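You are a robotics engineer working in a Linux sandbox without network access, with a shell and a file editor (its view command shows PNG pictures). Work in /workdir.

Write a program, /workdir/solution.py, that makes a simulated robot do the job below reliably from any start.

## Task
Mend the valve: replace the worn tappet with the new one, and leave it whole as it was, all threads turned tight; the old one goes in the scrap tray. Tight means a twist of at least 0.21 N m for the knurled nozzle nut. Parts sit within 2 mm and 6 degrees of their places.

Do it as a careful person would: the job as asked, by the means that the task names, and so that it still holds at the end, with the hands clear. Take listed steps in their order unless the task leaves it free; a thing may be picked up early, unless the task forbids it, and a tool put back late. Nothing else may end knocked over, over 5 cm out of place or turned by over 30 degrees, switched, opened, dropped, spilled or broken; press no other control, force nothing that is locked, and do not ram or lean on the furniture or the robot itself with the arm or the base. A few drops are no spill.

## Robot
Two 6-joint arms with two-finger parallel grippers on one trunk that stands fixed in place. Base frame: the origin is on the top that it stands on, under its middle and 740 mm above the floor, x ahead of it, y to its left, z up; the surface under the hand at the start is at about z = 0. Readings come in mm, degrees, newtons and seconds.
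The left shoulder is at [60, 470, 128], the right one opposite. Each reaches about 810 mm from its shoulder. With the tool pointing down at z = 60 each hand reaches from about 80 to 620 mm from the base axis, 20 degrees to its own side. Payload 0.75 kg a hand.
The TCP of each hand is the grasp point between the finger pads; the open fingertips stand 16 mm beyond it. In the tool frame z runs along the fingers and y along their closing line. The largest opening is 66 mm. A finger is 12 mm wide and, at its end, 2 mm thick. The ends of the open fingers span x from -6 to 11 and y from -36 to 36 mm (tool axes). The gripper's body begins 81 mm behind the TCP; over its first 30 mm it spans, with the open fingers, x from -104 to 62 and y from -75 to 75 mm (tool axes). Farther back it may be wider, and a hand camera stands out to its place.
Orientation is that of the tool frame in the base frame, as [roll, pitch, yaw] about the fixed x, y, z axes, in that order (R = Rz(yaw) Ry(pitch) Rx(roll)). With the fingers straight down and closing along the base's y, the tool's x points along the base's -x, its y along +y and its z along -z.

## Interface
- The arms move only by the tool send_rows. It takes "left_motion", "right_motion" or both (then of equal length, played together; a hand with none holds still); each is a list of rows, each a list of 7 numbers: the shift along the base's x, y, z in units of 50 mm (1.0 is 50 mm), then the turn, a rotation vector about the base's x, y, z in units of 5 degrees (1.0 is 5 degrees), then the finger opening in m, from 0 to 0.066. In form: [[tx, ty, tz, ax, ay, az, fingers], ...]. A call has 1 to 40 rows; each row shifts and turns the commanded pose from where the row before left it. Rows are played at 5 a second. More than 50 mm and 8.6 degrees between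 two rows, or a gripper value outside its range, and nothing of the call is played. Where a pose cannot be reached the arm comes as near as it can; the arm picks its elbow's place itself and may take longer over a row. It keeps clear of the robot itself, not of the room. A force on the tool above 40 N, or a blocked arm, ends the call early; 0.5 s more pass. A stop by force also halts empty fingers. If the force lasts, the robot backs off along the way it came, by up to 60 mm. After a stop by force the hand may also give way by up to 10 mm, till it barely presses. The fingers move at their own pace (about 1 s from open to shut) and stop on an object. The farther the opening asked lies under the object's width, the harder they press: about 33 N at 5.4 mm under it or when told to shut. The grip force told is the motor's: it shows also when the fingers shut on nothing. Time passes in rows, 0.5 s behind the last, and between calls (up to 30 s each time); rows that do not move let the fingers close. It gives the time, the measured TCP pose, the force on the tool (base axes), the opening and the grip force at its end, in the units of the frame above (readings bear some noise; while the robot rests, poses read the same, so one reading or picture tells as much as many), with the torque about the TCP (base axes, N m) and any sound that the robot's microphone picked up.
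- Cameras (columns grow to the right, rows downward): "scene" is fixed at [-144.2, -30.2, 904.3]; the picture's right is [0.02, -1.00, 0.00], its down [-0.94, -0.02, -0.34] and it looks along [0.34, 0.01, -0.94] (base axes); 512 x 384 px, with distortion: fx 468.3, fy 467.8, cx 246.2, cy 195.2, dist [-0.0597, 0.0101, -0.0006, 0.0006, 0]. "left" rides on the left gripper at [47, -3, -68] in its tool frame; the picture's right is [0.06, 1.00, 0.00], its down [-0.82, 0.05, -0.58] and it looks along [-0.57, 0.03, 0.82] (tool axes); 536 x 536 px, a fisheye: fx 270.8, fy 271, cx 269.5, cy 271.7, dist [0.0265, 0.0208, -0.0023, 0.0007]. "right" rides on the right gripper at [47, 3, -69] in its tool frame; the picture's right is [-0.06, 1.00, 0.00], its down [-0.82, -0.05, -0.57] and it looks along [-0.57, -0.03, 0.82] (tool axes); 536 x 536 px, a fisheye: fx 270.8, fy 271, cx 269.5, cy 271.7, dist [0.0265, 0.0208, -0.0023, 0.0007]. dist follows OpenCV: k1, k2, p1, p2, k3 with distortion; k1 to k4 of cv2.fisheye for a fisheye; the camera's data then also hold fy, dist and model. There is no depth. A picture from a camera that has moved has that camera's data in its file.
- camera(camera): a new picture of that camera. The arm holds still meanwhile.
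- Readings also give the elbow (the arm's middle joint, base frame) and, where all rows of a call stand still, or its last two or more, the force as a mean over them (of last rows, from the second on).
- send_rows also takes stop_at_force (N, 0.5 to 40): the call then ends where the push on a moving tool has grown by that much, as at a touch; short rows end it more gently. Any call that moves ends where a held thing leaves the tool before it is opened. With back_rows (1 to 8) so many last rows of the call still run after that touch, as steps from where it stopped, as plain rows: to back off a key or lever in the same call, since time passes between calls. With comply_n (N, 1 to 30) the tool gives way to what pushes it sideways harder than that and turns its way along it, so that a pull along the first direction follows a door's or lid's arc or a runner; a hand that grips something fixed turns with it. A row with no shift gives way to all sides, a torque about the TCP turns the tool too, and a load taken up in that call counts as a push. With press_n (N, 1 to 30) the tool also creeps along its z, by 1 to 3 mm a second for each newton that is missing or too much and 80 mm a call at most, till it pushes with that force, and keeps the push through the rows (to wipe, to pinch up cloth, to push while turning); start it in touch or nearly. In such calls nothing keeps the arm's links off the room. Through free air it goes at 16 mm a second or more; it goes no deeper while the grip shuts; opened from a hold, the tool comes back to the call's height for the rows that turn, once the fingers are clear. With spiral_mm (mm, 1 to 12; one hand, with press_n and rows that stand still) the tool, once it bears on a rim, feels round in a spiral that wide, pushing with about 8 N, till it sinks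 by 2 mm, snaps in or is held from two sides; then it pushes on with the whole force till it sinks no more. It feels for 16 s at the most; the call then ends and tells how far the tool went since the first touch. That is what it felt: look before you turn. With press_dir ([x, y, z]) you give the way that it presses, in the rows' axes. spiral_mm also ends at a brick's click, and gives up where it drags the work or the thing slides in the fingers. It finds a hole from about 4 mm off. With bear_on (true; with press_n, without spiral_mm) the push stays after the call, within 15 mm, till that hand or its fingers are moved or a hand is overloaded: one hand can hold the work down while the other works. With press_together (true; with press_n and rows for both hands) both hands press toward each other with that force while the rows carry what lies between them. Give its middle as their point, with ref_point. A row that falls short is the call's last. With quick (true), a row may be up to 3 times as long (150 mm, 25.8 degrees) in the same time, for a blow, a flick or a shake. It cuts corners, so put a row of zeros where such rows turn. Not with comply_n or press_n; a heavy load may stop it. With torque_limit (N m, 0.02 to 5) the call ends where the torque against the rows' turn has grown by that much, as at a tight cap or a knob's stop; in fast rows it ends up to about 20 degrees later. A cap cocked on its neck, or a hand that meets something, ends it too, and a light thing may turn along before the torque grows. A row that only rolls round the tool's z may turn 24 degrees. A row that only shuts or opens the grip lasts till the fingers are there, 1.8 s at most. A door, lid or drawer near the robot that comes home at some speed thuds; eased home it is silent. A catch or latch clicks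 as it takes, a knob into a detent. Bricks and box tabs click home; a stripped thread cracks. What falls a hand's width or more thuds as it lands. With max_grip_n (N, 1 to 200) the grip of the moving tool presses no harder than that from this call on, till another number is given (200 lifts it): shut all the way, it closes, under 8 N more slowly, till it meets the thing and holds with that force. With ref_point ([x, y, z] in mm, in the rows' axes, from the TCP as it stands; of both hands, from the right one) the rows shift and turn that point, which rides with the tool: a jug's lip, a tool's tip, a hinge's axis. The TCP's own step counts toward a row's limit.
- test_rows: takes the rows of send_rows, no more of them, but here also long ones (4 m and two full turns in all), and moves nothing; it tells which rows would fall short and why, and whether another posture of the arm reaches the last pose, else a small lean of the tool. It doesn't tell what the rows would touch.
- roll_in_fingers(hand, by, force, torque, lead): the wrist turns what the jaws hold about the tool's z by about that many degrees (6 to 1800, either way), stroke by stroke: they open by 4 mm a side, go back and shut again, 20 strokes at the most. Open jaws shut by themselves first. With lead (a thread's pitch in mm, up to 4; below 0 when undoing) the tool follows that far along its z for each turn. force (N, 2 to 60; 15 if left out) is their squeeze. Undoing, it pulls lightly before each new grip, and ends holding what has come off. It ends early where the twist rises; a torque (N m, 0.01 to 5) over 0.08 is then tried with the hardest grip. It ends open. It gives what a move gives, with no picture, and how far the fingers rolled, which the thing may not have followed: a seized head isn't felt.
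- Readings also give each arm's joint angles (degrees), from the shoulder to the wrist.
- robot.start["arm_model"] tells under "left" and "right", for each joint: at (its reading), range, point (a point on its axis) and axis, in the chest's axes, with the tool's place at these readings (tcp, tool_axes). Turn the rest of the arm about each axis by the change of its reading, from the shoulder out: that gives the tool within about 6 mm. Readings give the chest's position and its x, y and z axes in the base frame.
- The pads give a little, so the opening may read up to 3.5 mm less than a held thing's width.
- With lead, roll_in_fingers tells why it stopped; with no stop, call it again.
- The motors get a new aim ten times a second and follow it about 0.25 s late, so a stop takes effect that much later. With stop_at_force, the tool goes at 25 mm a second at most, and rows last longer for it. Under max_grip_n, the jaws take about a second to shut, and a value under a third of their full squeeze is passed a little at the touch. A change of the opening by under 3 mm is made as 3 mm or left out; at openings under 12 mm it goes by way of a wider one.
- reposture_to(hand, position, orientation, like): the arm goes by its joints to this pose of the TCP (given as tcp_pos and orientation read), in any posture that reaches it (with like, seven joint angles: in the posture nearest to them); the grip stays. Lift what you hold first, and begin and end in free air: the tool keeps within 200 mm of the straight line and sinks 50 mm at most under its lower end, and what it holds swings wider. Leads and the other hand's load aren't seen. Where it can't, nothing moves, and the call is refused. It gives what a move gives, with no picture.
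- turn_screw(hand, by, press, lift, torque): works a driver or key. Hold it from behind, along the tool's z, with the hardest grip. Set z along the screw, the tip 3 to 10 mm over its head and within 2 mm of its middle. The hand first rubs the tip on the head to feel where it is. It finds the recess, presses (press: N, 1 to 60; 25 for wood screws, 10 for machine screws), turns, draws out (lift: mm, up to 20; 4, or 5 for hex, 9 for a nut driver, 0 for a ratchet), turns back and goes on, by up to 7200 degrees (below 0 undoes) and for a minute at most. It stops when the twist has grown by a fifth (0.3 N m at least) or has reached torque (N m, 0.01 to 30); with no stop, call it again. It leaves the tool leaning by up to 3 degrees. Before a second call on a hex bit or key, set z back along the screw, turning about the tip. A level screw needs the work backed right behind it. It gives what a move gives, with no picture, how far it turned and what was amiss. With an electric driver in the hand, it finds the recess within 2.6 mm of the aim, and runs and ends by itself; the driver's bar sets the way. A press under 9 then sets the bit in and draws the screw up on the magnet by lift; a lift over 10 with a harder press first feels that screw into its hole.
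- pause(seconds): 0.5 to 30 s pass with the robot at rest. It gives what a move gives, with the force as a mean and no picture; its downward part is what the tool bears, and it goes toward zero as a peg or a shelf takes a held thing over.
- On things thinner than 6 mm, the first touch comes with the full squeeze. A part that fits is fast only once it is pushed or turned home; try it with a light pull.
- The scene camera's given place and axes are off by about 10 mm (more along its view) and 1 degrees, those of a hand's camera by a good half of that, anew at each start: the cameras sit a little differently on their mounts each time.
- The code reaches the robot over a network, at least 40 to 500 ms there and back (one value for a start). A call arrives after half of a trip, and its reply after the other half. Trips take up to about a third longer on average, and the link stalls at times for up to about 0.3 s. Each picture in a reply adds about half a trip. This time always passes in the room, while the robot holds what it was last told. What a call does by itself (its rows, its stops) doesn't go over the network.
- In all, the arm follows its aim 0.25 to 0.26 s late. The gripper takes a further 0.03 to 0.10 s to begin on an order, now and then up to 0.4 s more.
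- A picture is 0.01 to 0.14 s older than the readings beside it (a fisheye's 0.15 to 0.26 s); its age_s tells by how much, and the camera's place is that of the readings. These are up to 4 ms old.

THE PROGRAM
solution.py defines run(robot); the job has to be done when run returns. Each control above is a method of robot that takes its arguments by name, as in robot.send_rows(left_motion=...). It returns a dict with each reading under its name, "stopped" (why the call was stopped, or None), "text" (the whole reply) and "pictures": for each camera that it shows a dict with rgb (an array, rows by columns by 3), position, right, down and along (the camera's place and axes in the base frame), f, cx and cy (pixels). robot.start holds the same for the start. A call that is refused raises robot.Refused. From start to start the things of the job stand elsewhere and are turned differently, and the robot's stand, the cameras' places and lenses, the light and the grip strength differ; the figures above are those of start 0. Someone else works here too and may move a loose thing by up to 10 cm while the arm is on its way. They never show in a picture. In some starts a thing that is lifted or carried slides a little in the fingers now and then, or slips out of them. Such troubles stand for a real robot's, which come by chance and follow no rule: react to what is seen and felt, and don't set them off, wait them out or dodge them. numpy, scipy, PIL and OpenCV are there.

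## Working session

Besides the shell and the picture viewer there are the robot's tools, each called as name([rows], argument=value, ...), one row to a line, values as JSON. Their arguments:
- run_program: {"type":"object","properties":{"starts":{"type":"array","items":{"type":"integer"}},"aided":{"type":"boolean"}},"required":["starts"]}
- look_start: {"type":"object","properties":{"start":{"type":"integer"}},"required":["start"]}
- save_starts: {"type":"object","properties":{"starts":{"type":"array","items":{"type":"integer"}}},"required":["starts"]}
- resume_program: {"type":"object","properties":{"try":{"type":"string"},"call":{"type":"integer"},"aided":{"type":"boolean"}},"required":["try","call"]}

Start 0 reads:
t: 0.0
left_tcp_pos: [292.6, 197.4, 263.9]
left_orientation: [179.4, -0.6, 179.9]
left_ft_force: [-0.2, -0.1, 0.7]
left_wrist_torque: [0.0, -0.03, -0.01]
left_finger_gap: 66.0
left_finger_force: 0.0
left_joint angles: [49.4, 0.8, 0.0, 82.3, 0.1, 97.8, 49.3]
left_elbow: [101.0, 421.9, 426.9]
right_tcp_pos: [341.9, -86.4, 262.3]
right_orientation: [-179.3, -0.6, -179.6]
right_ft_force: [0.3, 0.2, -0.7]
right_wrist_torque: [-0.01, -0.01, 0.0]
right_finger_gap: 66.0
right_finger_force: 0.0
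right_joint angles: [53.6, 28.7, 0.0, 41.9, 0.1, 110.3, 53.3]
right_elbow: [177.1, -312.0, 363.4]
chest position: [0.1, -0.1, 127.9]
chest axes: [[1.0, 0.0004, 0.0], [-0.0004, 1.0, 0.0], [0.0, 0.0, 1.0]]
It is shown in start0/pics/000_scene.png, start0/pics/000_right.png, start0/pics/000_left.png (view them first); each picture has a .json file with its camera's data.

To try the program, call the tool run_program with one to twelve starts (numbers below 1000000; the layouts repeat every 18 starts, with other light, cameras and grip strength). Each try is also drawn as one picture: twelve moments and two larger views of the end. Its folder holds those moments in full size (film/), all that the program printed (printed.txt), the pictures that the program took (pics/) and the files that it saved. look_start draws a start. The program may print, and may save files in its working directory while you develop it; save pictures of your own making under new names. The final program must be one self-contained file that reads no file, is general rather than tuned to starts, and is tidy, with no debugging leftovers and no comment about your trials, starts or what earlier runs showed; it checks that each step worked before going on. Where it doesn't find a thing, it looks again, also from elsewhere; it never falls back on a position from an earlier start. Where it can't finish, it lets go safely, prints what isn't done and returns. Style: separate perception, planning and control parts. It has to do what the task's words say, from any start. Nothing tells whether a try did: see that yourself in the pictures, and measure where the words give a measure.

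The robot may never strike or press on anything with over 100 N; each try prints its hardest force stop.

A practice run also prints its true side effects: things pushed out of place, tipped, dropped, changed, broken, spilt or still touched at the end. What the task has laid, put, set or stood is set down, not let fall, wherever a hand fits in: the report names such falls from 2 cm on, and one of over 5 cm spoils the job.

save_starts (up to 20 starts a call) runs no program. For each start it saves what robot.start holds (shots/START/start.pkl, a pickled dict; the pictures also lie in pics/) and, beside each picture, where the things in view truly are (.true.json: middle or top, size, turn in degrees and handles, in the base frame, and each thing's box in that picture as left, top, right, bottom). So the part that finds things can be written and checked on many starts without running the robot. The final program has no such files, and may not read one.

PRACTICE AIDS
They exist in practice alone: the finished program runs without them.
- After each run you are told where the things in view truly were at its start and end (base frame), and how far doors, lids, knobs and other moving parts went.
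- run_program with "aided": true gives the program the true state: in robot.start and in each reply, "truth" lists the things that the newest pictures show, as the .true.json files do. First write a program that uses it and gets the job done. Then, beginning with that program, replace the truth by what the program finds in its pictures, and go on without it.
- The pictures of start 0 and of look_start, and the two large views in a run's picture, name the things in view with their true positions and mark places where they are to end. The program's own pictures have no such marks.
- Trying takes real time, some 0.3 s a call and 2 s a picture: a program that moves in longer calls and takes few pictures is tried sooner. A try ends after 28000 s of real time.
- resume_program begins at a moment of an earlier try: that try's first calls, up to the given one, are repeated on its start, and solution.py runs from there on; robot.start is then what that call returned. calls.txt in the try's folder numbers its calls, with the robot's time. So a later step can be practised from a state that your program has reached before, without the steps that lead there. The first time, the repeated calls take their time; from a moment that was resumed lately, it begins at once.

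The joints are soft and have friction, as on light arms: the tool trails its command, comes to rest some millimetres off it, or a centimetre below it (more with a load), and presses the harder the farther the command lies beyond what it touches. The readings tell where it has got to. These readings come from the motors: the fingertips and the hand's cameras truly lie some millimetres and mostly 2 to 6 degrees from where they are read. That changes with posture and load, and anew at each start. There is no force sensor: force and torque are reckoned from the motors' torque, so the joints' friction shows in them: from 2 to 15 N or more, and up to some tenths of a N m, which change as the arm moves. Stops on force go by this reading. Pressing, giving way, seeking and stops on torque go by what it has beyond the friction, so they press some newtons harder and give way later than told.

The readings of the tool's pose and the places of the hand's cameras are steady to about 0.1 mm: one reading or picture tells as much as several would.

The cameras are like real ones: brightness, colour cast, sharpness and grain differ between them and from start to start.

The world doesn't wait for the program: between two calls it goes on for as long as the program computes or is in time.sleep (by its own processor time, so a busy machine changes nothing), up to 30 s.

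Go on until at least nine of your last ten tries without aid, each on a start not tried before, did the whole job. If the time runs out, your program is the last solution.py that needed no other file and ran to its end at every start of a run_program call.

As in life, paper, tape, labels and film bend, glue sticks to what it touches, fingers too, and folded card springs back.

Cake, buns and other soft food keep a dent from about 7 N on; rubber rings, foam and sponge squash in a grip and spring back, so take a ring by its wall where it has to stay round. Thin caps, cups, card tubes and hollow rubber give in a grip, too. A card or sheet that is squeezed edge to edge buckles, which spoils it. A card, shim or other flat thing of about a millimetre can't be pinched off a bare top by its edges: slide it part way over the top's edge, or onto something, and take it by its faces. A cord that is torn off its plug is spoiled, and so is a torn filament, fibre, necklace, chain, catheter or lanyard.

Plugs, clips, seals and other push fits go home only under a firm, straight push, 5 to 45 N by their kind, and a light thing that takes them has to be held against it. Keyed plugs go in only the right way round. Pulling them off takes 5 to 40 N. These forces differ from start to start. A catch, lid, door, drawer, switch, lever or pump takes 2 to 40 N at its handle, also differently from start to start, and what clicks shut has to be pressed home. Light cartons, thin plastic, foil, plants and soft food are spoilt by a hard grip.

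```bash
cd /workdir; ls -laR . | head -50; for f in start0/pics/*.json; do echo $f; cat $f; echo; done; nproc; free -g; python3 -c "import cv2, numpy, scipy; print(cv2.__version__, numpy.__version__, scipy.__version__)"; pip list 2>/dev/null
```

```text
.:
total 16
drwxr-xr-x  4 agent agent 4096 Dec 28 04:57 .
drwxr-xr-x 22 root  root  4096 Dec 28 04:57 ..
drwxr-xr-x  2 agent agent 4096 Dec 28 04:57 pics
drwxr-xr-x  3 agent agent 4096 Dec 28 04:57 start0

./pics:
total 8
drwxr-xr-x 2 agent agent 4096 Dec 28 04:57 .
drwxr-xr-x 4 agent agent 4096 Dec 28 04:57 ..

./start0:
total 12
drwxr-xr-x 3 agent agent 4096 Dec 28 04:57 .
drwxr-xr-x 4 agent agent 4096 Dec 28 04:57 ..
drwxr-xr-x 2 agent agent 4096 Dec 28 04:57 pics

./start0/pics:
total 1076
drwxr-xr-x 2 agent agent   4096 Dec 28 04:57 .
drwxr-xr-x 3 agent agent   4096 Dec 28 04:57 ..
-rw-r--r-- 1 agent agent    268 Jan  1  1970 000_left.json
-rw-r--r-- 1 agent agent 394087 Jan  1  1970 000_left.png
-rw-r--r-- 1 agent agent    273 Jan  1  1970 000_right.json
-rw-r--r-- 1 agent agent 428771 Jan  1  1970 000_right.png
-rw-r--r-- 1 agent agent    274 Jan  1  1970 000_scene.json
-rw-r--r-- 1 agent agent 251195 Jan  1  1970 000_scene.png
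start0/pics/000_left.json
{"position": [246.7, 194.5, 332.5], "right": [-0.058, 0.9983, 0.012], "down": [0.8222, 0.0409, 0.5678], "along": [0.5663, 0.0428, -0.823], "f": 270.8, "cx": 269.5, "cy": 271.7, "fy": 271.0, "dist": [0.0265, 0.0208, -0.0023, 0.0007], "model": "fisheye", "age_s": 0.214}
start0/pics/000_right.json
{"position": [294.7, -82.8, 331.6], "right": [0.0525, 0.9985, -0.0112], "down": [0.8227, -0.0369, 0.5673], "along": [0.5661, -0.0391, -0.8234], "f": 270.8, "cx": 269.5, "cy": 271.7, "fy": 271.0, "dist": [0.0265, 0.0208, -0.0023, 0.0007], "model": "fisheye", "age_s": 0.224}
start0/pics/000_scene.json
{"position": [-144.2, -30.2, 904.3], "right": [0.0233, -0.9997, 0.0], "down": [-0.9405, -0.0219, -0.3391], "along": [0.339, 0.0079, -0.9408], "f": 468.3, "cx": 246.2, "cy": 195.2, "fy": 467.8, "dist": [-0.0597, 0.0101, -0.0006, 0.0006, 0], "model": "radial", "age_s": 0.091}
2
               total        used        free      shared  buff/cache   available
Mem:               3           0           3           0           0           3
Swap:              0           0           0
4.12.0 2.3.5 1.16.1
```

View /workdir/start0/pics/000_scene.png

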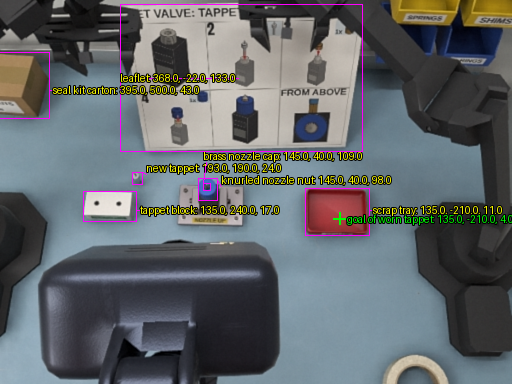

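View /workdir/start0/pics/000_right.png

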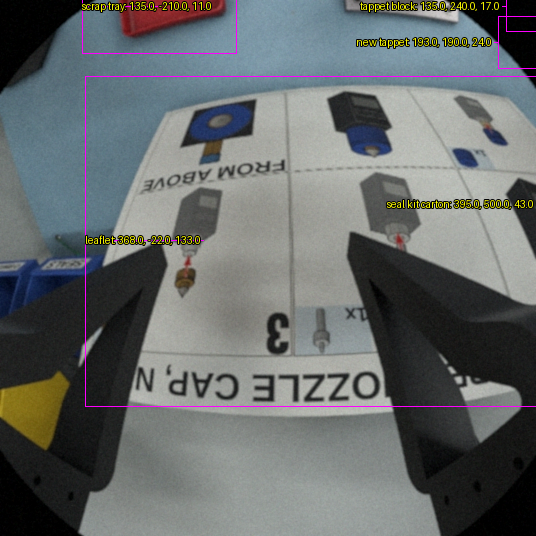

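View /workdir/start0/pics/000_left.png

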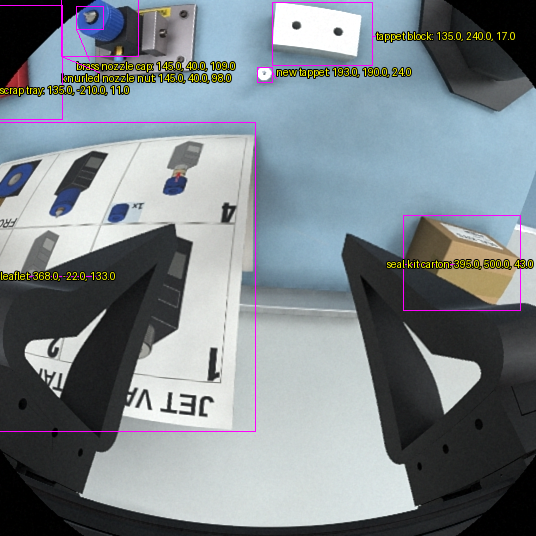

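save_starts(starts=[0,1,2,3,4,5,6,7,8,9,10,11,12,13,14,15,16,17])

```text
shots/0: start.pkl, pics/000_scene.true.json, pics/000_right.true.json, pics/000_left.true.json
shots/1: start.pkl, pics/000_scene.true.json, pics/000_right.true.json, pics/000_left.true.json
shots/2: start.pkl, pics/000_scene.true.json, pics/000_right.true.json, pics/000_left.true.json
shots/3: start.pkl, pics/000_scene.true.json, pics/000_right.true.json, pics/000_left.true.json
shots/4: start.pkl, pics/000_scene.true.json, pics/000_right.true.json, pics/000_left.true.json
shots/5: start.pkl, pics/000_scene.true.json, pics/000_right.true.json, pics/000_left.true.json
shots/6: start.pkl, pics/000_scene.true.json, pics/000_right.true.json, pics/000_left.true.json
shots/7: start.pkl, pics/000_scene.true.json, pics/000_right.true.json, pics/000_left.true.json
shots/8: start.pkl, pics/000_scene.true.json, pics/000_right.true.json, pics/000_left.true.json
shots/9: start.pkl, pics/000_scene.true.json, pics/000_right.true.json, pics/000_left.true.json
shots/10: start.pkl, pics/000_scene.true.json, pics/000_right.true.json, pics/000_left.true.json
shots/11: start.pkl, pics/000_scene.true.json, pics/000_right.true.json, pics/000_left.true.json
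shots/12: start.pkl, pics/000_scene.true.json, pics/000_right.true.json, pics/000_left.true.json
shots/13: start.pkl, pics/000_scene.true.json, pics/000_right.true.json, pics/000_left.true.json
shots/14: start.pkl, pics/000_scene.true.json, pics/000_right.true.json, pics/000_left.true.json
shots/15: start.pkl, pics/000_scene.true.json, pics/000_right.true.json, pics/000_left.true.json
shots/16: start.pkl, pics/000_scene.true.json, pics/000_right.true.json, pics/000_left.true.json
shots/17: start.pkl, pics/000_scene.true.json, pics/000_right.true.json, pics/000_left.true.json
```

look_start(start=1)

```text
t: 0.0
left_tcp_pos: [282.6, 213.0, 333.3]
left_orientation: [179.3, -0.5, 179.9]
left_ft_force: [-0.7, -0.6, 0.0]
left_wrist_torque: [0.0, 0.0, 0.03]
left_finger_gap: 65.9
left_finger_force: 0.0
left_joint angles: [49.1, 0.6, 0.0, 68.8, 0.0, 111.5, 49.0]
left_elbow: [100.9, 423.0, 426.9]
right_tcp_pos: [283.9, -50.5, 262.3]
right_orientation: [-179.3, -0.6, -179.7]
right_ft_force: [-0.2, 1.0, 0.5]
right_wrist_torque: [0.01, -0.04, -0.03]
right_finger_gap: 65.9
right_finger_force: 0.0
right_joint angles: [61.8, 28.4, 0.0, 42.5, 0.2, 110.0, 61.5]
right_elbow: [151.7, -297.9, 364.1]
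chest position: [-0.2, 0.1, 128.1]
chest axes: [[1.0, 0.0004, 0.0], [-0.0004, 1.0, 0.0], [0.0, 0.0, 1.0]]
pictures: runs/002_start1/pics/000_scene.png, runs/002_start1/pics/000_right.png, runs/002_start1/pics/000_left.png
```

```bash
cd /workdir; ls shots/0 shots/0/pics; for f in shots/0/pics/*.true.json; do echo $f; cat $f; echo; done; python3 -c "
import pickle
s=pickle.load(open('shots/0/start.pkl','rb'))
for k,v in s.items():
    if k=='pictures':
        for c,p in v.items(): print(c,{a:(b if a!='rgb' else b.shape) for a,b in p.items()})
    else: print(k,':',v)
"
```

```text
shots/0:
pics
start.pkl

shots/0/pics:
000_left.json
000_left.png
000_left.true.json
000_right.json
000_right.png
000_right.true.json
000_scene.json
000_scene.png
000_scene.true.json
shots/0/pics/000_left.true.json
{"time_s": 0.0, "things": [{"name": "new tappet", "centre": [193.0, 190.0, 24.0], "size": [15.0, 15.0, 48.0], "yaw": 178.0, "tilt": 0, "foot_top_z": [0.0, 48.0], "box": [257, 67, 272, 82]}, {"name": "brass nozzle cap", "centre": [145.0, 40.0, 109.0], "size": [21.0, 21.0, 30.0], "yaw": -90.0, "tilt": 0, "foot_top_z": [94.0, 124.0], "box": [76, 6, 103, 29]}, {"name": "knurled nozzle nut", "centre": [145.0, 40.0, 98.0], "size": [33.0, 33.0, 28.0], "yaw": -90.0, "tilt": 0, "foot_top_z": [84.0, 112.0], "box": [61, -13, 138, 56]}, {"name": "scrap tray", "top": [135.0, -210.0, 4.0], "size": [114.0, 84.0], "yaw": -90.0}, {"name": "leaflet", "centre": [368.0, -22.0, 133.0], "size": [420.0, 193.0, 265.0], "yaw": -87.0, "tilt": 0, "foot_top_z": [0.0, 265.0], "box": [-50, 122, 255, 431]}, {"name": "tappet block", "centre": [135.0, 240.0, 17.0], "size": [90.0, 48.0, 34.0], "yaw": -90.0, "tilt": 0, "foot_top_z": [0.0, 34.0], "box": [272, 2, 372, 65]}, {"name": "scrap tray", "centre": [135.0, -210.0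, 11.0], "size": [120.0, 90.0, 22.0], "yaw": -90.0, "tilt": 0, "foot_top_z": [0.0, 22.0], "box": [-36, 5, 62, 119]}, {"name": "seal kit carton", "centre": [395.0, 500.0, 43.0], "size": [150.0, 100.0, 85.0], "yaw": -94.0, "tilt": 0, "foot_top_z": [0.0, 85.0], "box": [403, 215, 520, 310]}]}
shots/0/pics/000_right.true.json
{"time_s": 0.0, "things": [{"name": "new tappet", "centre": [193.0, 190.0, 24.0], "size": [15.0, 15.0, 48.0], "yaw": 178.0, "tilt": 0, "foot_top_z": [0.0, 48.0], "box": [498, 16, 554, 68]}, {"name": "brass nozzle cap", "centre": [145.0, 40.0, 109.0], "size": [21.0, 21.0, 30.0], "yaw": -90.0, "tilt": 0, "foot_top_z": [94.0, 124.0]}, {"name": "knurled nozzle nut", "centre": [145.0, 40.0, 98.0], "size": [33.0, 33.0, 28.0], "yaw": -90.0, "tilt": 0, "foot_top_z": [84.0, 112.0]}, {"name": "scrap tray", "top": [135.0, -210.0, 4.0], "size": [114.0, 84.0], "yaw": -90.0}, {"name": "leaflet", "centre": [368.0, -22.0, 133.0], "size": [420.0, 193.0, 265.0], "yaw": -87.0, "tilt": 0, "foot_top_z": [0.0, 265.0], "box": [85, 76, 589, 406]}, {"name": "tappet block", "centre": [135.0, 240.0, 17.0], "size": [90.0, 48.0, 34.0], "yaw": -90.0, "tilt": 0, "foot_top_z": [0.0, 34.0], "box": [506, -2, 541, 31]}, {"name": "scrap tray", "centre": [135.0, -210.0, 11.0], "size": [120.0, 90.0, 22.0], "yaw": -90.0, "tilt": 0, "foot_top_z": [0.0, 22.0], "box": [82, -55, 236, 53]}, {"name": "seal kit carton", "centre": [395.0, 500.0, 43.0], "size": [150.0, 100.0, 85.0], "yaw": -94.0, "tilt": 0, "foot_top_z": [0.0, 85.0], "box": [590, 201, 593, 211]}]}
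shots/0/pics/000_scene.true.json
{"time_s": 0.0, "things": [{"name": "new tappet", "centre": [193.0, 190.0, 24.0], "size": [15.0, 15.0, 48.0], "yaw": 178.0, "tilt": 0, "foot_top_z": [0.0, 48.0], "box": [132, 172, 142, 184]}, {"name": "brass nozzle cap", "centre": [145.0, 40.0, 109.0], "size": [21.0, 21.0, 30.0], "yaw": -90.0, "tilt": 0, "foot_top_z": [94.0, 124.0], "box": [203, 183, 210, 190]}, {"name": "knurled nozzle nut", "centre": [145.0, 40.0, 98.0], "size": [33.0, 33.0, 28.0], "yaw": -90.0, "tilt": 0, "foot_top_z": [84.0, 112.0], "box": [198, 178, 217, 200]}, {"name": "scrap tray", "top": [135.0, -210.0, 4.0], "size": [114.0, 84.0], "yaw": -90.0}, {"name": "leaflet", "centre": [368.0, -22.0, 133.0], "size": [420.0, 193.0, 265.0], "yaw": -87.0, "tilt": 0, "foot_top_z": [0.0, 265.0], "box": [120, 4, 362, 151]}, {"name": "tappet block", "centre": [135.0, 240.0, 17.0], "size": [90.0, 48.0, 34.0], "yaw": -90.0, "tilt": 0, "foot_top_z": [0.0, 34.0], "box": [83, 191, 136, 221]}, {"name": "scrap tray", "centre": [135.0, -210.0, 11.0], "size": [120.0, 90.0, 22.0], "yaw": -90.0, "tilt": 0, "foot_top_z": [0.0, 22.0], "box": [305, 188, 369, 235]}, {"name": "seal kit carton", "centre": [395.0, 500.0, 43.0], "size": [150.0, 100.0, 85.0], "yaw": -94.0, "tilt": 0, "foot_top_z": [0.0, 85.0], "box": [-23, 52, 49, 118]}]}
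stopped : None
text : t: 0.0
left_tcp_pos: [292.6, 197.4, 263.9]
left_orientation: [179.4, -0.6, 179.9]
left_ft_force: [-0.2, -0.1, 0.7]
left_wrist_torque: [0.0, -0.03, -0.01]
left_finger_gap: 66.0
left_finger_force: 0.0
left_joint angles: [49.4, 0.8, 0.0, 82.3, 0.1, 97.8, 49.3]
left_elbow: [101.0, 421.9, 426.9]
right_tcp_pos: [341.9, -86.4, 262.3]
right_orientation: [-179.3, -0.6, -179.6]
right_ft_force: [0.3, 0.2, -0.7]
right_wrist_torque: [-0.01, -0.01, 0.0]
right_finger_gap: 66.0
right_finger_force: 0.0
right_joint angles: [53.6, 28.7, 0.0, 41.9, 0.1, 110.3, 53.3]
right_elbow: [177.1, -312.0, 363.4]
chest position: [0.1, -0.1, 127.9]
chest axes: [[1.0, 0.0004, 0.0], [-0.0004, 1.0, 0.0], [0.0, 0.0, 1.0]]
t : 0.0
left_tcp_pos : [292.6, 197.4, 263.9]
left_orientation : [179.4, -0.6, 179.9]
left_ft_force : [-0.2, -0.1, 0.7]
left_wrist_torque : [0.0, -0.03, -0.01]
left_finger_gap : 66.0
left_finger_force : 0.0
left_joint angles : [49.4, 0.8, 0.0, 82.3, 0.1, 97.8, 49.3]
left_elbow : [101.0, 421.9, 426.9]
right_tcp_pos : [341.9, -86.4, 262.3]
right_orientation : [-179.3, -0.6, -179.6]
right_ft_force : [0.3, 0.2, -0.7]
right_wrist_torque : [-0.01, -0.01, 0.0]
right_finger_gap : 66.0
right_finger_force : 0.0
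right_joint angles : [53.6, 28.7, 0.0, 41.9, 0.1, 110.3, 53.3]
right_elbow : [177.1, -312.0, 363.4]
chest position : [0.1, -0.1, 127.9]
chest axes : [[1.0, 0.0004, 0.0], [-0.0004, 1.0, 0.0], [0.0, 0.0, 1.0]]
scene {'position': array([-144.2,  -30.2,  904.3]), 'right': array([ 0.0233, -0.9997,  0.    ]), 'down': array([-0.9405, -0.0219, -0.3391]), 'along': array([ 0.339 ,  0.0079, -0.9408]), 'f': 468.3, 'cx': 246.2, 'cy': 195.2, 'fy': 467.8, 'dist': array([-0.0597,  0.0101, -0.0006,  0.0006,  0.    ]), 'model': 'radial', 'age_s': 0.091, 'rgb': (384, 512, 3)}
right {'position': array([294.7, -82.8, 331.6]), 'right': array([ 0.0525,  0.9985, -0.0112]), 'down': array([ 0.8227, -0.0369,  0.5673]), 'along': array([ 0.5661, -0.0391, -0.8234]), 'f': 270.8, 'cx': 269.5, 'cy': 271.7, 'fy': 271.0, 'dist': array([ 0.0265,  0.0208, -0.0023,  0.0007]), 'model': 'fisheye', 'age_s': 0.224, 'rgb': (536, 536, 3)}
left {'position': array([246.7, 194.5, 332.5]), 'right': array([-0.058 ,  0.9983,  0.012 ]), 'down': array([0.8222, 0.0409, 0.5678]), 'along': array([ 0.5663,  0.0428, -0.823 ]), 'f': 270.8, 'cx': 269.5, 'cy': 271.7, 'fy': 271.0, 'dist': array([ 0.0265,  0.0208, -0.0023,  0.0007]), 'model': 'fisheye', 'age_s': 0.214, 'rgb': (536, 536, 3)}
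arm_model : {'left': {'at': [49.45, 0.77, 0.01, 82.27, 0.12, 97.81, 49.27], 'range': [[-175.0, 175.0], [-104.0, 70.0], [0.0, 0.0], [2.0, 178.0], [-175.0, 175.0], [-105.0, 126.0], [-175.0, 175.0]], 'point': [[60.0, 470.0, -48.0], [60.0, 470.0, 0.0], [60.0, 470.0, 0.0], [101.3, 421.7, 299.2], [230.4, 270.9, 323.5], [294.9, 195.5, 335.6], [293.8, 196.5, 230.9]], 'axis': [[0.0, 0.0, -1.0], [0.7598, 0.6502, 0.0], [0.0, 0.0, 0.0], [0.7598, 0.6502, 0.0], [-0.6454, 0.7542, -0.1213], [0.7599, 0.65, -0.002], [0.0111, -0.0099, 0.9999]], 'slides': [False, False, False, False, False, False, False], 'tcp': [292.8, 197.4, 135.9], 'tool_axes': [[-0.9999, 0.0025, 0.0103], [0.0026, 0.9999, 0.0098], [-0.0103, 0.0099, -0.9999]]}, 'right': {'at': [53.64, 28.72, 0.0, 41.91, 0.12, 110.33, 53.26], 'range': [[-175.0, 175.0], [-104.0, 70.0], [0.0, 0.0], [2.0, 178.0], [-175.0, 175.0], [-105.0, 126.0], [-175.0, 175.0]], 'point': [[60.0, -470.0, -48.0], [60.0, -470.0, 0.0], [60.0, -470.0, 0.0], [176.4, -311.9, 234.5], [288.3, -159.9, 300.9], [344.2, -83.9, 334.0], [343.0, -85.2, 229.3]], 'axis': [[0.0, 0.0, 1.0], [-0.8053, 0.5928, 0.0], [0.0, 0.0, 0.0], [-0.8053, 0.5928, 0.0], [0.5593, 0.7597, 0.3317], [-0.8057, 0.5923, 0.0019], [-0.0115, -0.0124, -0.9999]], 'slides': [False, False, False, False, False, False, False], 'tcp': [342.0, -86.4, 134.3], 'tool_axes': [[-0.9999, -0.0065, 0.0108], [-0.0066, 0.9999, -0.0123], [-0.0107, -0.0124, -0.9999]]}}
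```

```bash
cd /workdir; mkdir -p view; python3 -c "
from PIL import Image
ims=[Image.open(f'shots/{i}/pics/000_scene.png') for i in range(18)]
W=Image.new('RGB',(512*3,384*3))
for i in range(9): W.paste(ims[i],((i%3)*512,(i//3)*384))
W.save('view/a.png')
for i in range(9): W.paste(ims[i+9],((i%3)*512,(i//3)*384))
W.save('view/b.png')
"
```

```text
(no output)
```

View /workdir/view/a.png

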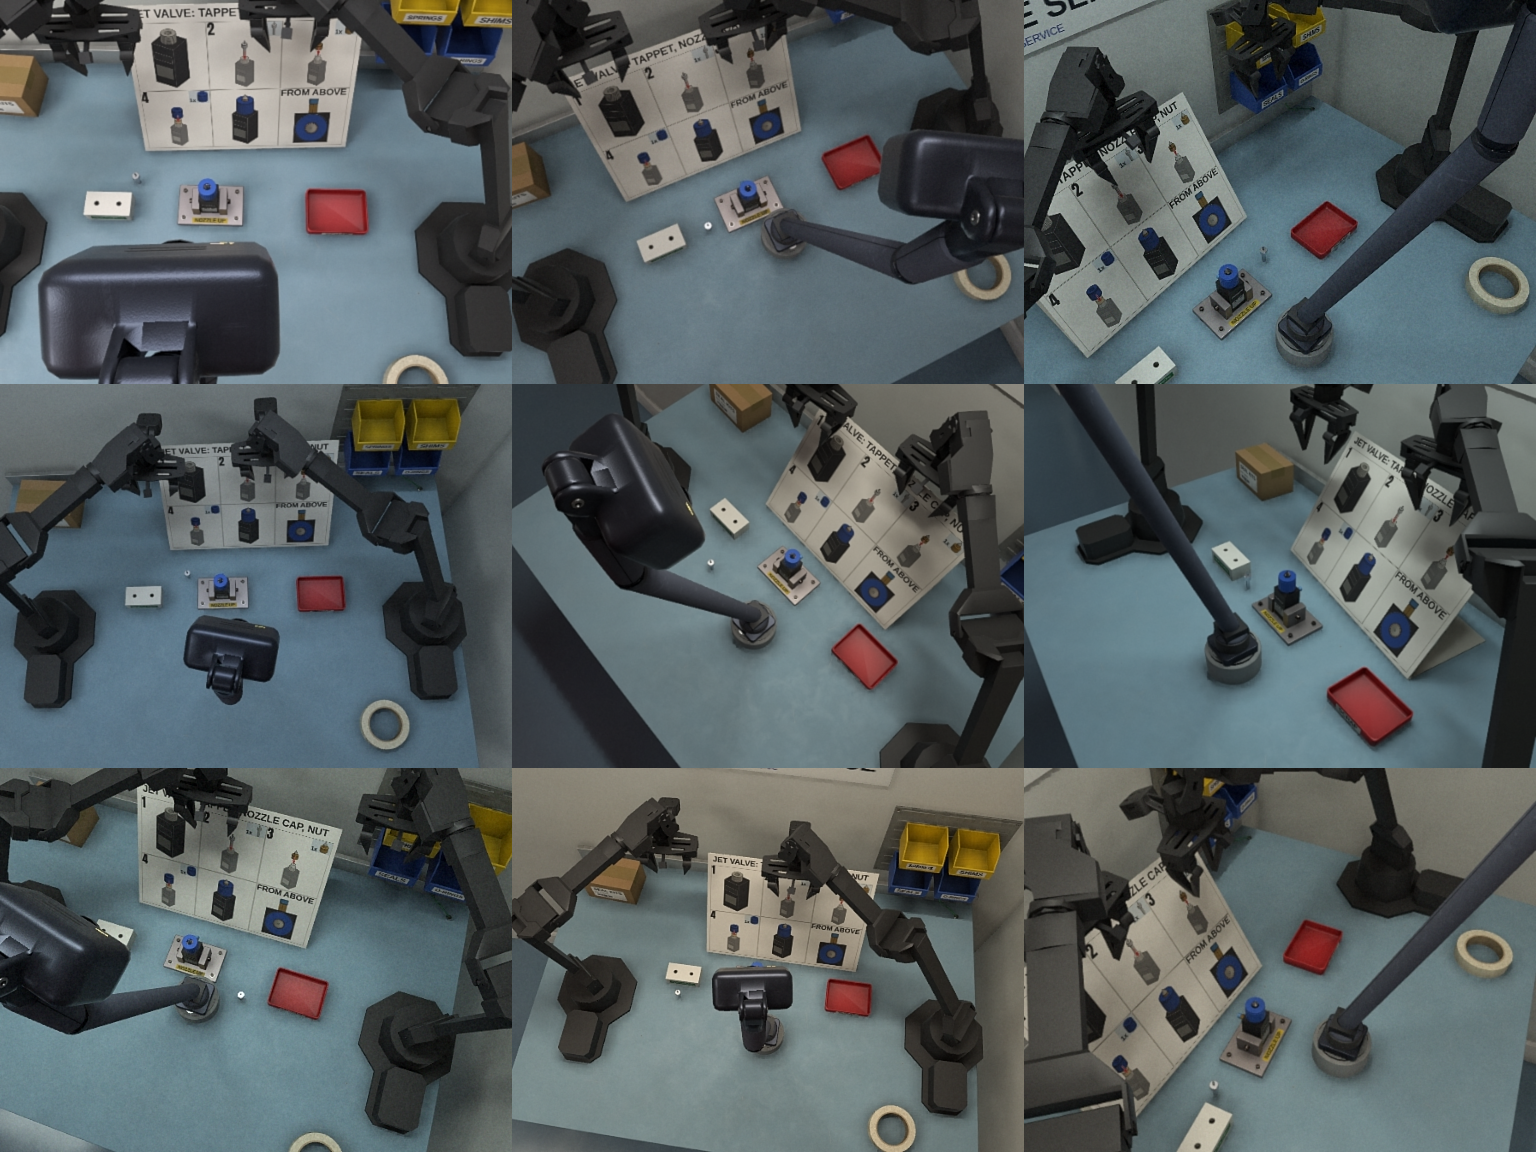

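View /workdir/view/b.png

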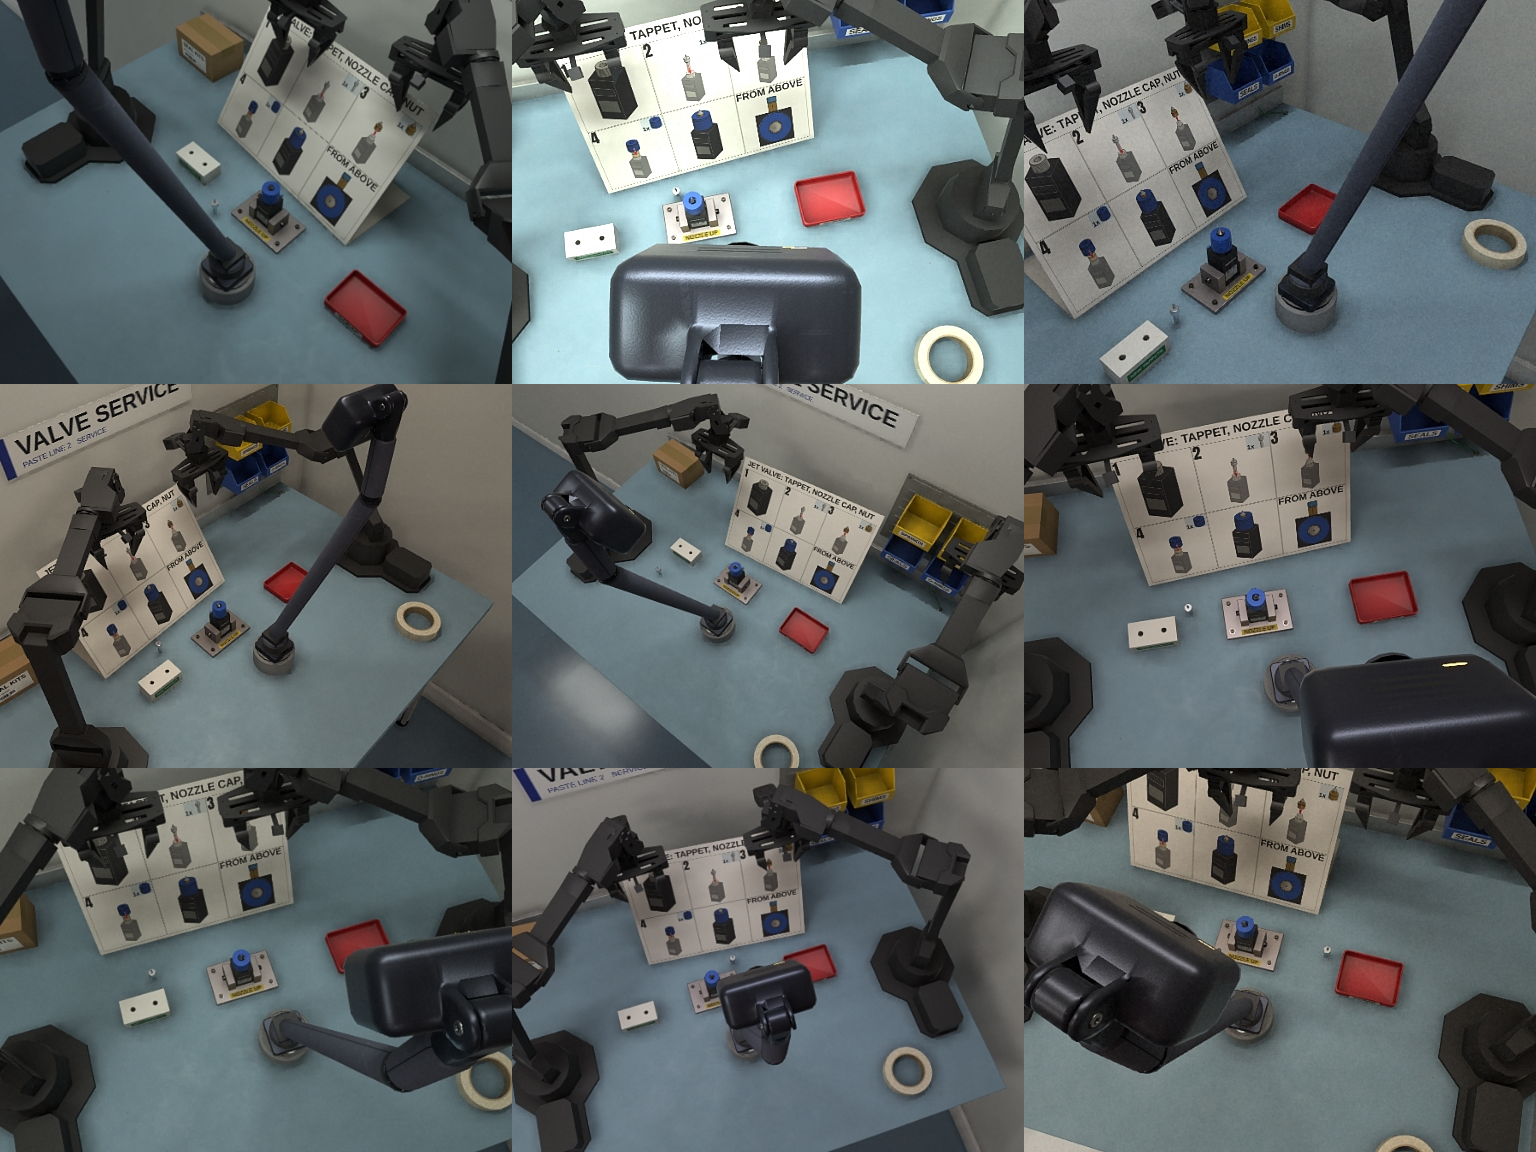

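```bash
cd /workdir; python3 -c "
import json,pickle,numpy as np
for i in range(18):
    th={}
    for c in ['scene','left','right']:
        for t in json.load(open(f'shots/{i}/pics/000_{c}.true.json'))['things']:
            if 'centre' in t: th[t['name']]=t
    s=pickle.load(open(f'shots/{i}/start.pkl','rb'))
    print(i,' | '.join(f\"{n[:12]} {t['centre']} {t['yaw']}\" for n,t in sorted(th.items()) if n not in('seal kit carton','brass nozzle cap')), set(th)-{'seal kit carton','brass nozzle cap','new tappet','leaflet','scrap tray','tappet block','knurled nozzle nut'})
    print('    ',s['left_tcp_pos'],s['right_tcp_pos'],s['pictures']['scene']['position'],s['pictures']['scene']['f'], s['chest position'], [th[n]['size'] for n in ['new tappet','brass nozzle cap','knurled nozzle nut'] if n in th])
"
```

```text
0 knurled nozz [145.0, 40.0, 98.0] -90.0 | leaflet [368.0, -22.0, 133.0] -87.0 | new tappet [193.0, 190.0, 24.0] 178.0 | scrap tray [135.0, -210.0, 11.0] -90.0 | tappet block [135.0, 240.0, 17.0] -90.0 set()
     [292.6, 197.4, 263.9] [341.9, -86.4, 262.3] [-144.2  -30.2  904.3] 468.3 [0.1, -0.1, 127.9] [[15.0, 15.0, 48.0], [21.0, 21.0, 30.0], [33.0, 33.0, 28.0]]
1 knurled nozz [95.0, 40.0, 98.0] -90.0 | leaflet [302.0, 70.0, 133.0] -90.0 | new tappet [78.0, 139.0, 24.0] 78.0 | scrap tray [85.0, -210.0, 11.0] -90.0 | tappet block [85.0, 240.0, 17.0] -90.0 set()
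     [282.6, 213.0, 333.3] [283.9, -50.5, 262.3] [-158.1  145.1  938.9] 447.7 [-0.2, 0.1, 128.1] [[15.0, 15.0, 48.0], [21.0, 21.0, 30.0], [33.0, 33.0, 28.0]]
2 knurled nozz [145.0, 40.0, 98.0] -90.0 | leaflet [358.0, 95.0, 133.0] -85.0 | new tappet [174.0, -71.0, 24.0] 136.0 | scrap tray [135.0, -210.0, 11.0] -90.0 | tappet block [135.0, 240.0, 17.0] -90.0 set()
     [342.6, 84.7, 262.5] [337.3, -245.5, 264.3] [-242.1  301.6  799.8] 472.5 [0.0, 0.0, 128.0] [[15.0, 15.0, 48.0], [21.0, 21.0, 30.0], [33.0, 33.0, 28.0]]
3 knurled nozz [145.0, 40.0, 98.0] -90.0 | leaflet [366.0, -30.0, 133.0] -90.0 | new tappet [191.0, 129.0, 24.0] 151.0 | scrap tray [135.0, -210.0, 11.0] -90.0 | tappet block [135.0, 240.0, 17.0] -90.0 set()
     [306.5, 175.4, 263.8] [342.1, -85.0, 262.7] [-234.3  -23.1 1234.6] 496.9 [-0.0, -0.0, 127.9] [[15.0, 15.0, 48.0], [21.0, 21.0, 30.0], [33.0, 33.0, 28.0]]
4 knurled nozz [145.0, 40.0, 98.0] -90.0 | leaflet [322.0, 5.0, 133.0] -92.0 | new tappet [22.0, 172.0, 24.0] 94.0 | scrap tray [135.0, -210.0, 11.0] -90.0 | tappet block [135.0, 240.0, 17.0] -90.0 set()
     [308.2, 172.0, 263.0] [345.0, -75.7, 262.2] [-186.4 -197.4  952.6] 435.8 [0.1, 0.0, 128.1] [[15.0, 15.0, 48.0], [21.0, 21.0, 30.0], [33.0, 33.0, 28.0]]
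5 knurled nozz [145.0, 40.0, 98.0] -90.0 | leaflet [349.0, -9.0, 133.0] -96.0 | new tappet [128.0, 157.0, 24.0] 8.0 | scrap tray [135.0, -210.0, 11.0] -90.0 | tappet block [135.0, 240.0, 17.0] -90.0 set()
     [308.4, 171.7, 263.0] [338.3, -99.9, 262.7] [-250.8 -496.5  697.8] 476.0 [0.1, 0.1, 128.1] [[15.0, 15.0, 48.0], [21.0, 21.0, 30.0], [33.0, 33.0, 28.0]]
6 knurled nozz [95.0, 40.0, 98.0] -90.0 | leaflet [290.0, 13.0, 133.0] -89.0 | new tappet [37.0, -91.0, 24.0] -66.0 | scrap tray [85.0, -210.0, 11.0] -90.0 | tappet block [85.0, 240.0, 17.0] -90.0 set()
     [285.9, 44.6, 262.5] [309.5, -280.9, 291.8] [-182.6 -181.4  948.5] 436.5 [0.1, -0.0, 127.8] [[15.0, 15.0, 48.0], [21.0, 21.0, 30.0], [33.0, 33.0, 28.0]]
7 knurled nozz [145.0, 40.0, 98.0] -90.0 | leaflet [313.0, -16.0, 133.0] -90.0 | new tappet [76.0, 243.0, 24.0] -32.0 | scrap tray [135.0, -210.0, 11.0] -90.0 | tappet block [135.0, 240.0, 17.0] -90.0 set()
     [313.5, 276.9, 263.8] [288.4, -24.0, 262.4] [-329.7  -21.8 1287. ] 496.9 [-0.1, -0.0, 128.1] [[15.0, 15.0, 48.0], [21.0, 21.0, 30.0], [33.0, 33.0, 28.0]]
8 knurled nozz [145.0, 40.0, 98.0] -90.0 | leaflet [332.0, 75.0, 133.0] -97.0 | new tappet [161.0, 164.0, 24.0] 111.0 | scrap tray [135.0, -210.0, 11.0] -90.0 | tappet block [135.0, 240.0, 17.0] -90.0 set()
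     [299.2, 188.6, 286.5] [282.4, -57.8, 262.4] [-78.2 462.5 783.7] 496.9 [-0.1, -0.0, 128.1] [[15.0, 15.0, 48.0], [21.0, 21.0, 30.0], [33.0, 33.0, 28.0]]
9 knurled nozz [145.0, 40.0, 98.0] -90.0 | leaflet [329.0, 97.0, 133.0] -96.0 | new tappet [82.0, 127.0, 24.0] 107.0 | scrap tray [135.0, -210.0, 11.0] -90.0 | tappet block [135.0, 240.0, 17.0] -90.0 set()
     [317.7, 153.8, 263.3] [343.2, -81.8, 262.3] [-269.  -319.4  819.4] 495.4 [-0.1, -0.0, 128.0] [[15.0, 15.0, 48.0], [21.0, 21.0, 30.0], [33.0, 33.0, 28.0]]
10 knurled nozz [145.0, 40.0, 98.0] -90.0 | leaflet [347.0, 4.0, 133.0] -85.0 | new tappet [198.0, 72.0, 24.0] 40.0 | scrap tray [135.0, -210.0, 11.0] -90.0 | tappet block [135.0, 240.0, 17.0] -90.0 set()
     [316.1, 157.6, 262.8] [270.3, -101.8, 299.1] [-154.3   -9.6  897.6] 496.9 [0.1, 0.1, 128.0] [[15.0, 15.0, 48.0], [21.0, 21.0, 30.0], [33.0, 33.0, 28.0]]
11 knurled nozz [145.0, 40.0, 98.0] -90.0 | leaflet [367.0, 48.0, 133.0] -91.0 | new tappet [142.0, 155.0, 24.0] -91.0 | scrap tray [135.0, -210.0, 11.0] -90.0 | tappet block [135.0, 240.0, 17.0] -90.0 set()
     [310.0, 170.2, 300.4] [272.6, -94.7, 285.6] [-280.3  458.6  650.8] 490.3 [-0.0, 0.1, 128.1] [[15.0, 15.0, 48.0], [21.0, 21.0, 30.0], [33.0, 33.0, 28.0]]
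12 knurled nozz [145.0, 40.0, 98.0] -90.0 | leaflet [349.0, 124.0, 133.0] -86.0 | new tappet [209.0, 184.0, 24.0] -16.0 | scrap tray [135.0, -210.0, 11.0] -90.0 | tappet block [135.0, 240.0, 17.0] -90.0 set()
     [303.1, 182.3, 263.6] [338.8, -97.5, 262.2] [-436.8  538.7 1019.8] 496.9 [0.1, 0.0, 128.0] [[15.0, 15.0, 48.0], [21.0, 21.0, 30.0], [33.0, 33.0, 28.0]]
13 knurled nozz [145.0, 40.0, 98.0] -90.0 | leaflet [350.0, -38.0, 133.0] -85.0 | new tappet [30.0, 261.0, 24.0] -55.0 | scrap tray [135.0, -210.0, 11.0] -90.0 | tappet block [135.0, 240.0, 17.0] -90.0 set()
     [295.7, 193.6, 263.6] [300.8, -469.6, 325.1] [-229.5 -328.  1035.3] 371.8 [-0.1, -0.0, 127.9] [[15.0, 15.0, 48.0], [21.0, 21.0, 30.0], [33.0, 33.0, 28.0]]
14 knurled nozz [145.0, 40.0, 98.0] -90.0 | leaflet [348.0, 40.0, 133.0] -86.0 | new tappet [170.0, 167.0, 24.0] -105.0 | scrap tray [135.0, -210.0, 11.0] -90.0 | tappet block [135.0, 240.0, 17.0] -90.0 set()
     [288.6, 205.2, 303.8] [332.7, -117.3, 263.0] [-122.2   67.7  914.8] 484.4 [-0.2, -0.1, 127.8] [[15.0, 15.0, 48.0], [21.0, 21.0, 30.0], [33.0, 33.0, 28.0]]
15 knurled nozz [145.0, 40.0, 98.0] -90.0 | leaflet [372.0, 93.0, 133.0] -91.0 | new tappet [196.0, 209.0, 24.0] -74.0 | scrap tray [135.0, -210.0, 11.0] -90.0 | tappet block [135.0, 240.0, 17.0] -90.0 set()
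     [299.5, 188.1, 290.9] [284.0, -51.4, 261.7] [-168.3  124.9  930.1] 496.9 [0.0, -0.0, 128.0] [[15.0, 15.0, 48.0], [21.0, 21.0, 30.0], [33.0, 33.0, 28.0]]
16 knurled nozz [145.0, 40.0, 98.0] -90.0 | leaflet [347.0, -32.0, 133.0] -95.0 | new tappet [208.0, -26.0, 24.0] -168.0 | scrap tray [135.0, -210.0, 11.0] -90.0 | tappet block [135.0, 240.0, 17.0] -90.0 set()
     [326.3, 134.8, 263.2] [305.4, -176.1, 263.6] [-274.9   66.7 1215.2] 496.9 [0.1, 0.1, 128.1] [[15.0, 15.0, 48.0], [21.0, 21.0, 30.0], [33.0, 33.0, 28.0]]
17 knurled nozz [145.0, 40.0, 98.0] -90.0 | leaflet [350.0, 125.0, 133.0] -92.0 | new tappet [163.0, -117.0, 24.0] -141.0 | scrap tray [135.0, -210.0, 11.0] -90.0 | tappet block [135.0, 240.0, 17.0] -90.0 set()
     [282.5, 57.3, 262.5] [310.8, -167.0, 263.3] [-183.9 -107.8  931.4] 492.0 [-0.0, -0.1, 127.8] [[15.0, 15.0, 48.0], [21.0, 21.0, 30.0], [33.0, 33.0, 28.0]]
```

```bash
cd /workdir; python3 -c "
from PIL import Image
a=Image.open('shots/14/pics/000_scene.png').crop((60,0,380,280)).resize((1280,1120),Image.LANCZOS)
a.save('view/a.png')
ims=[Image.open(f'shots/{i}/pics/000_{c}.png').rotate(180) for i,c in [(2,'left'),(6,'left'),(17,'left'),(7,'right'),(1,'right'),(15,'right')]]
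W=Image.new('RGB',(536*3,536*2))
for i in range(6): W.paste(ims[i],((i%3)*536,(i//3)*536))
W.save('view/b.png')
"
```

```text
(no output)
```

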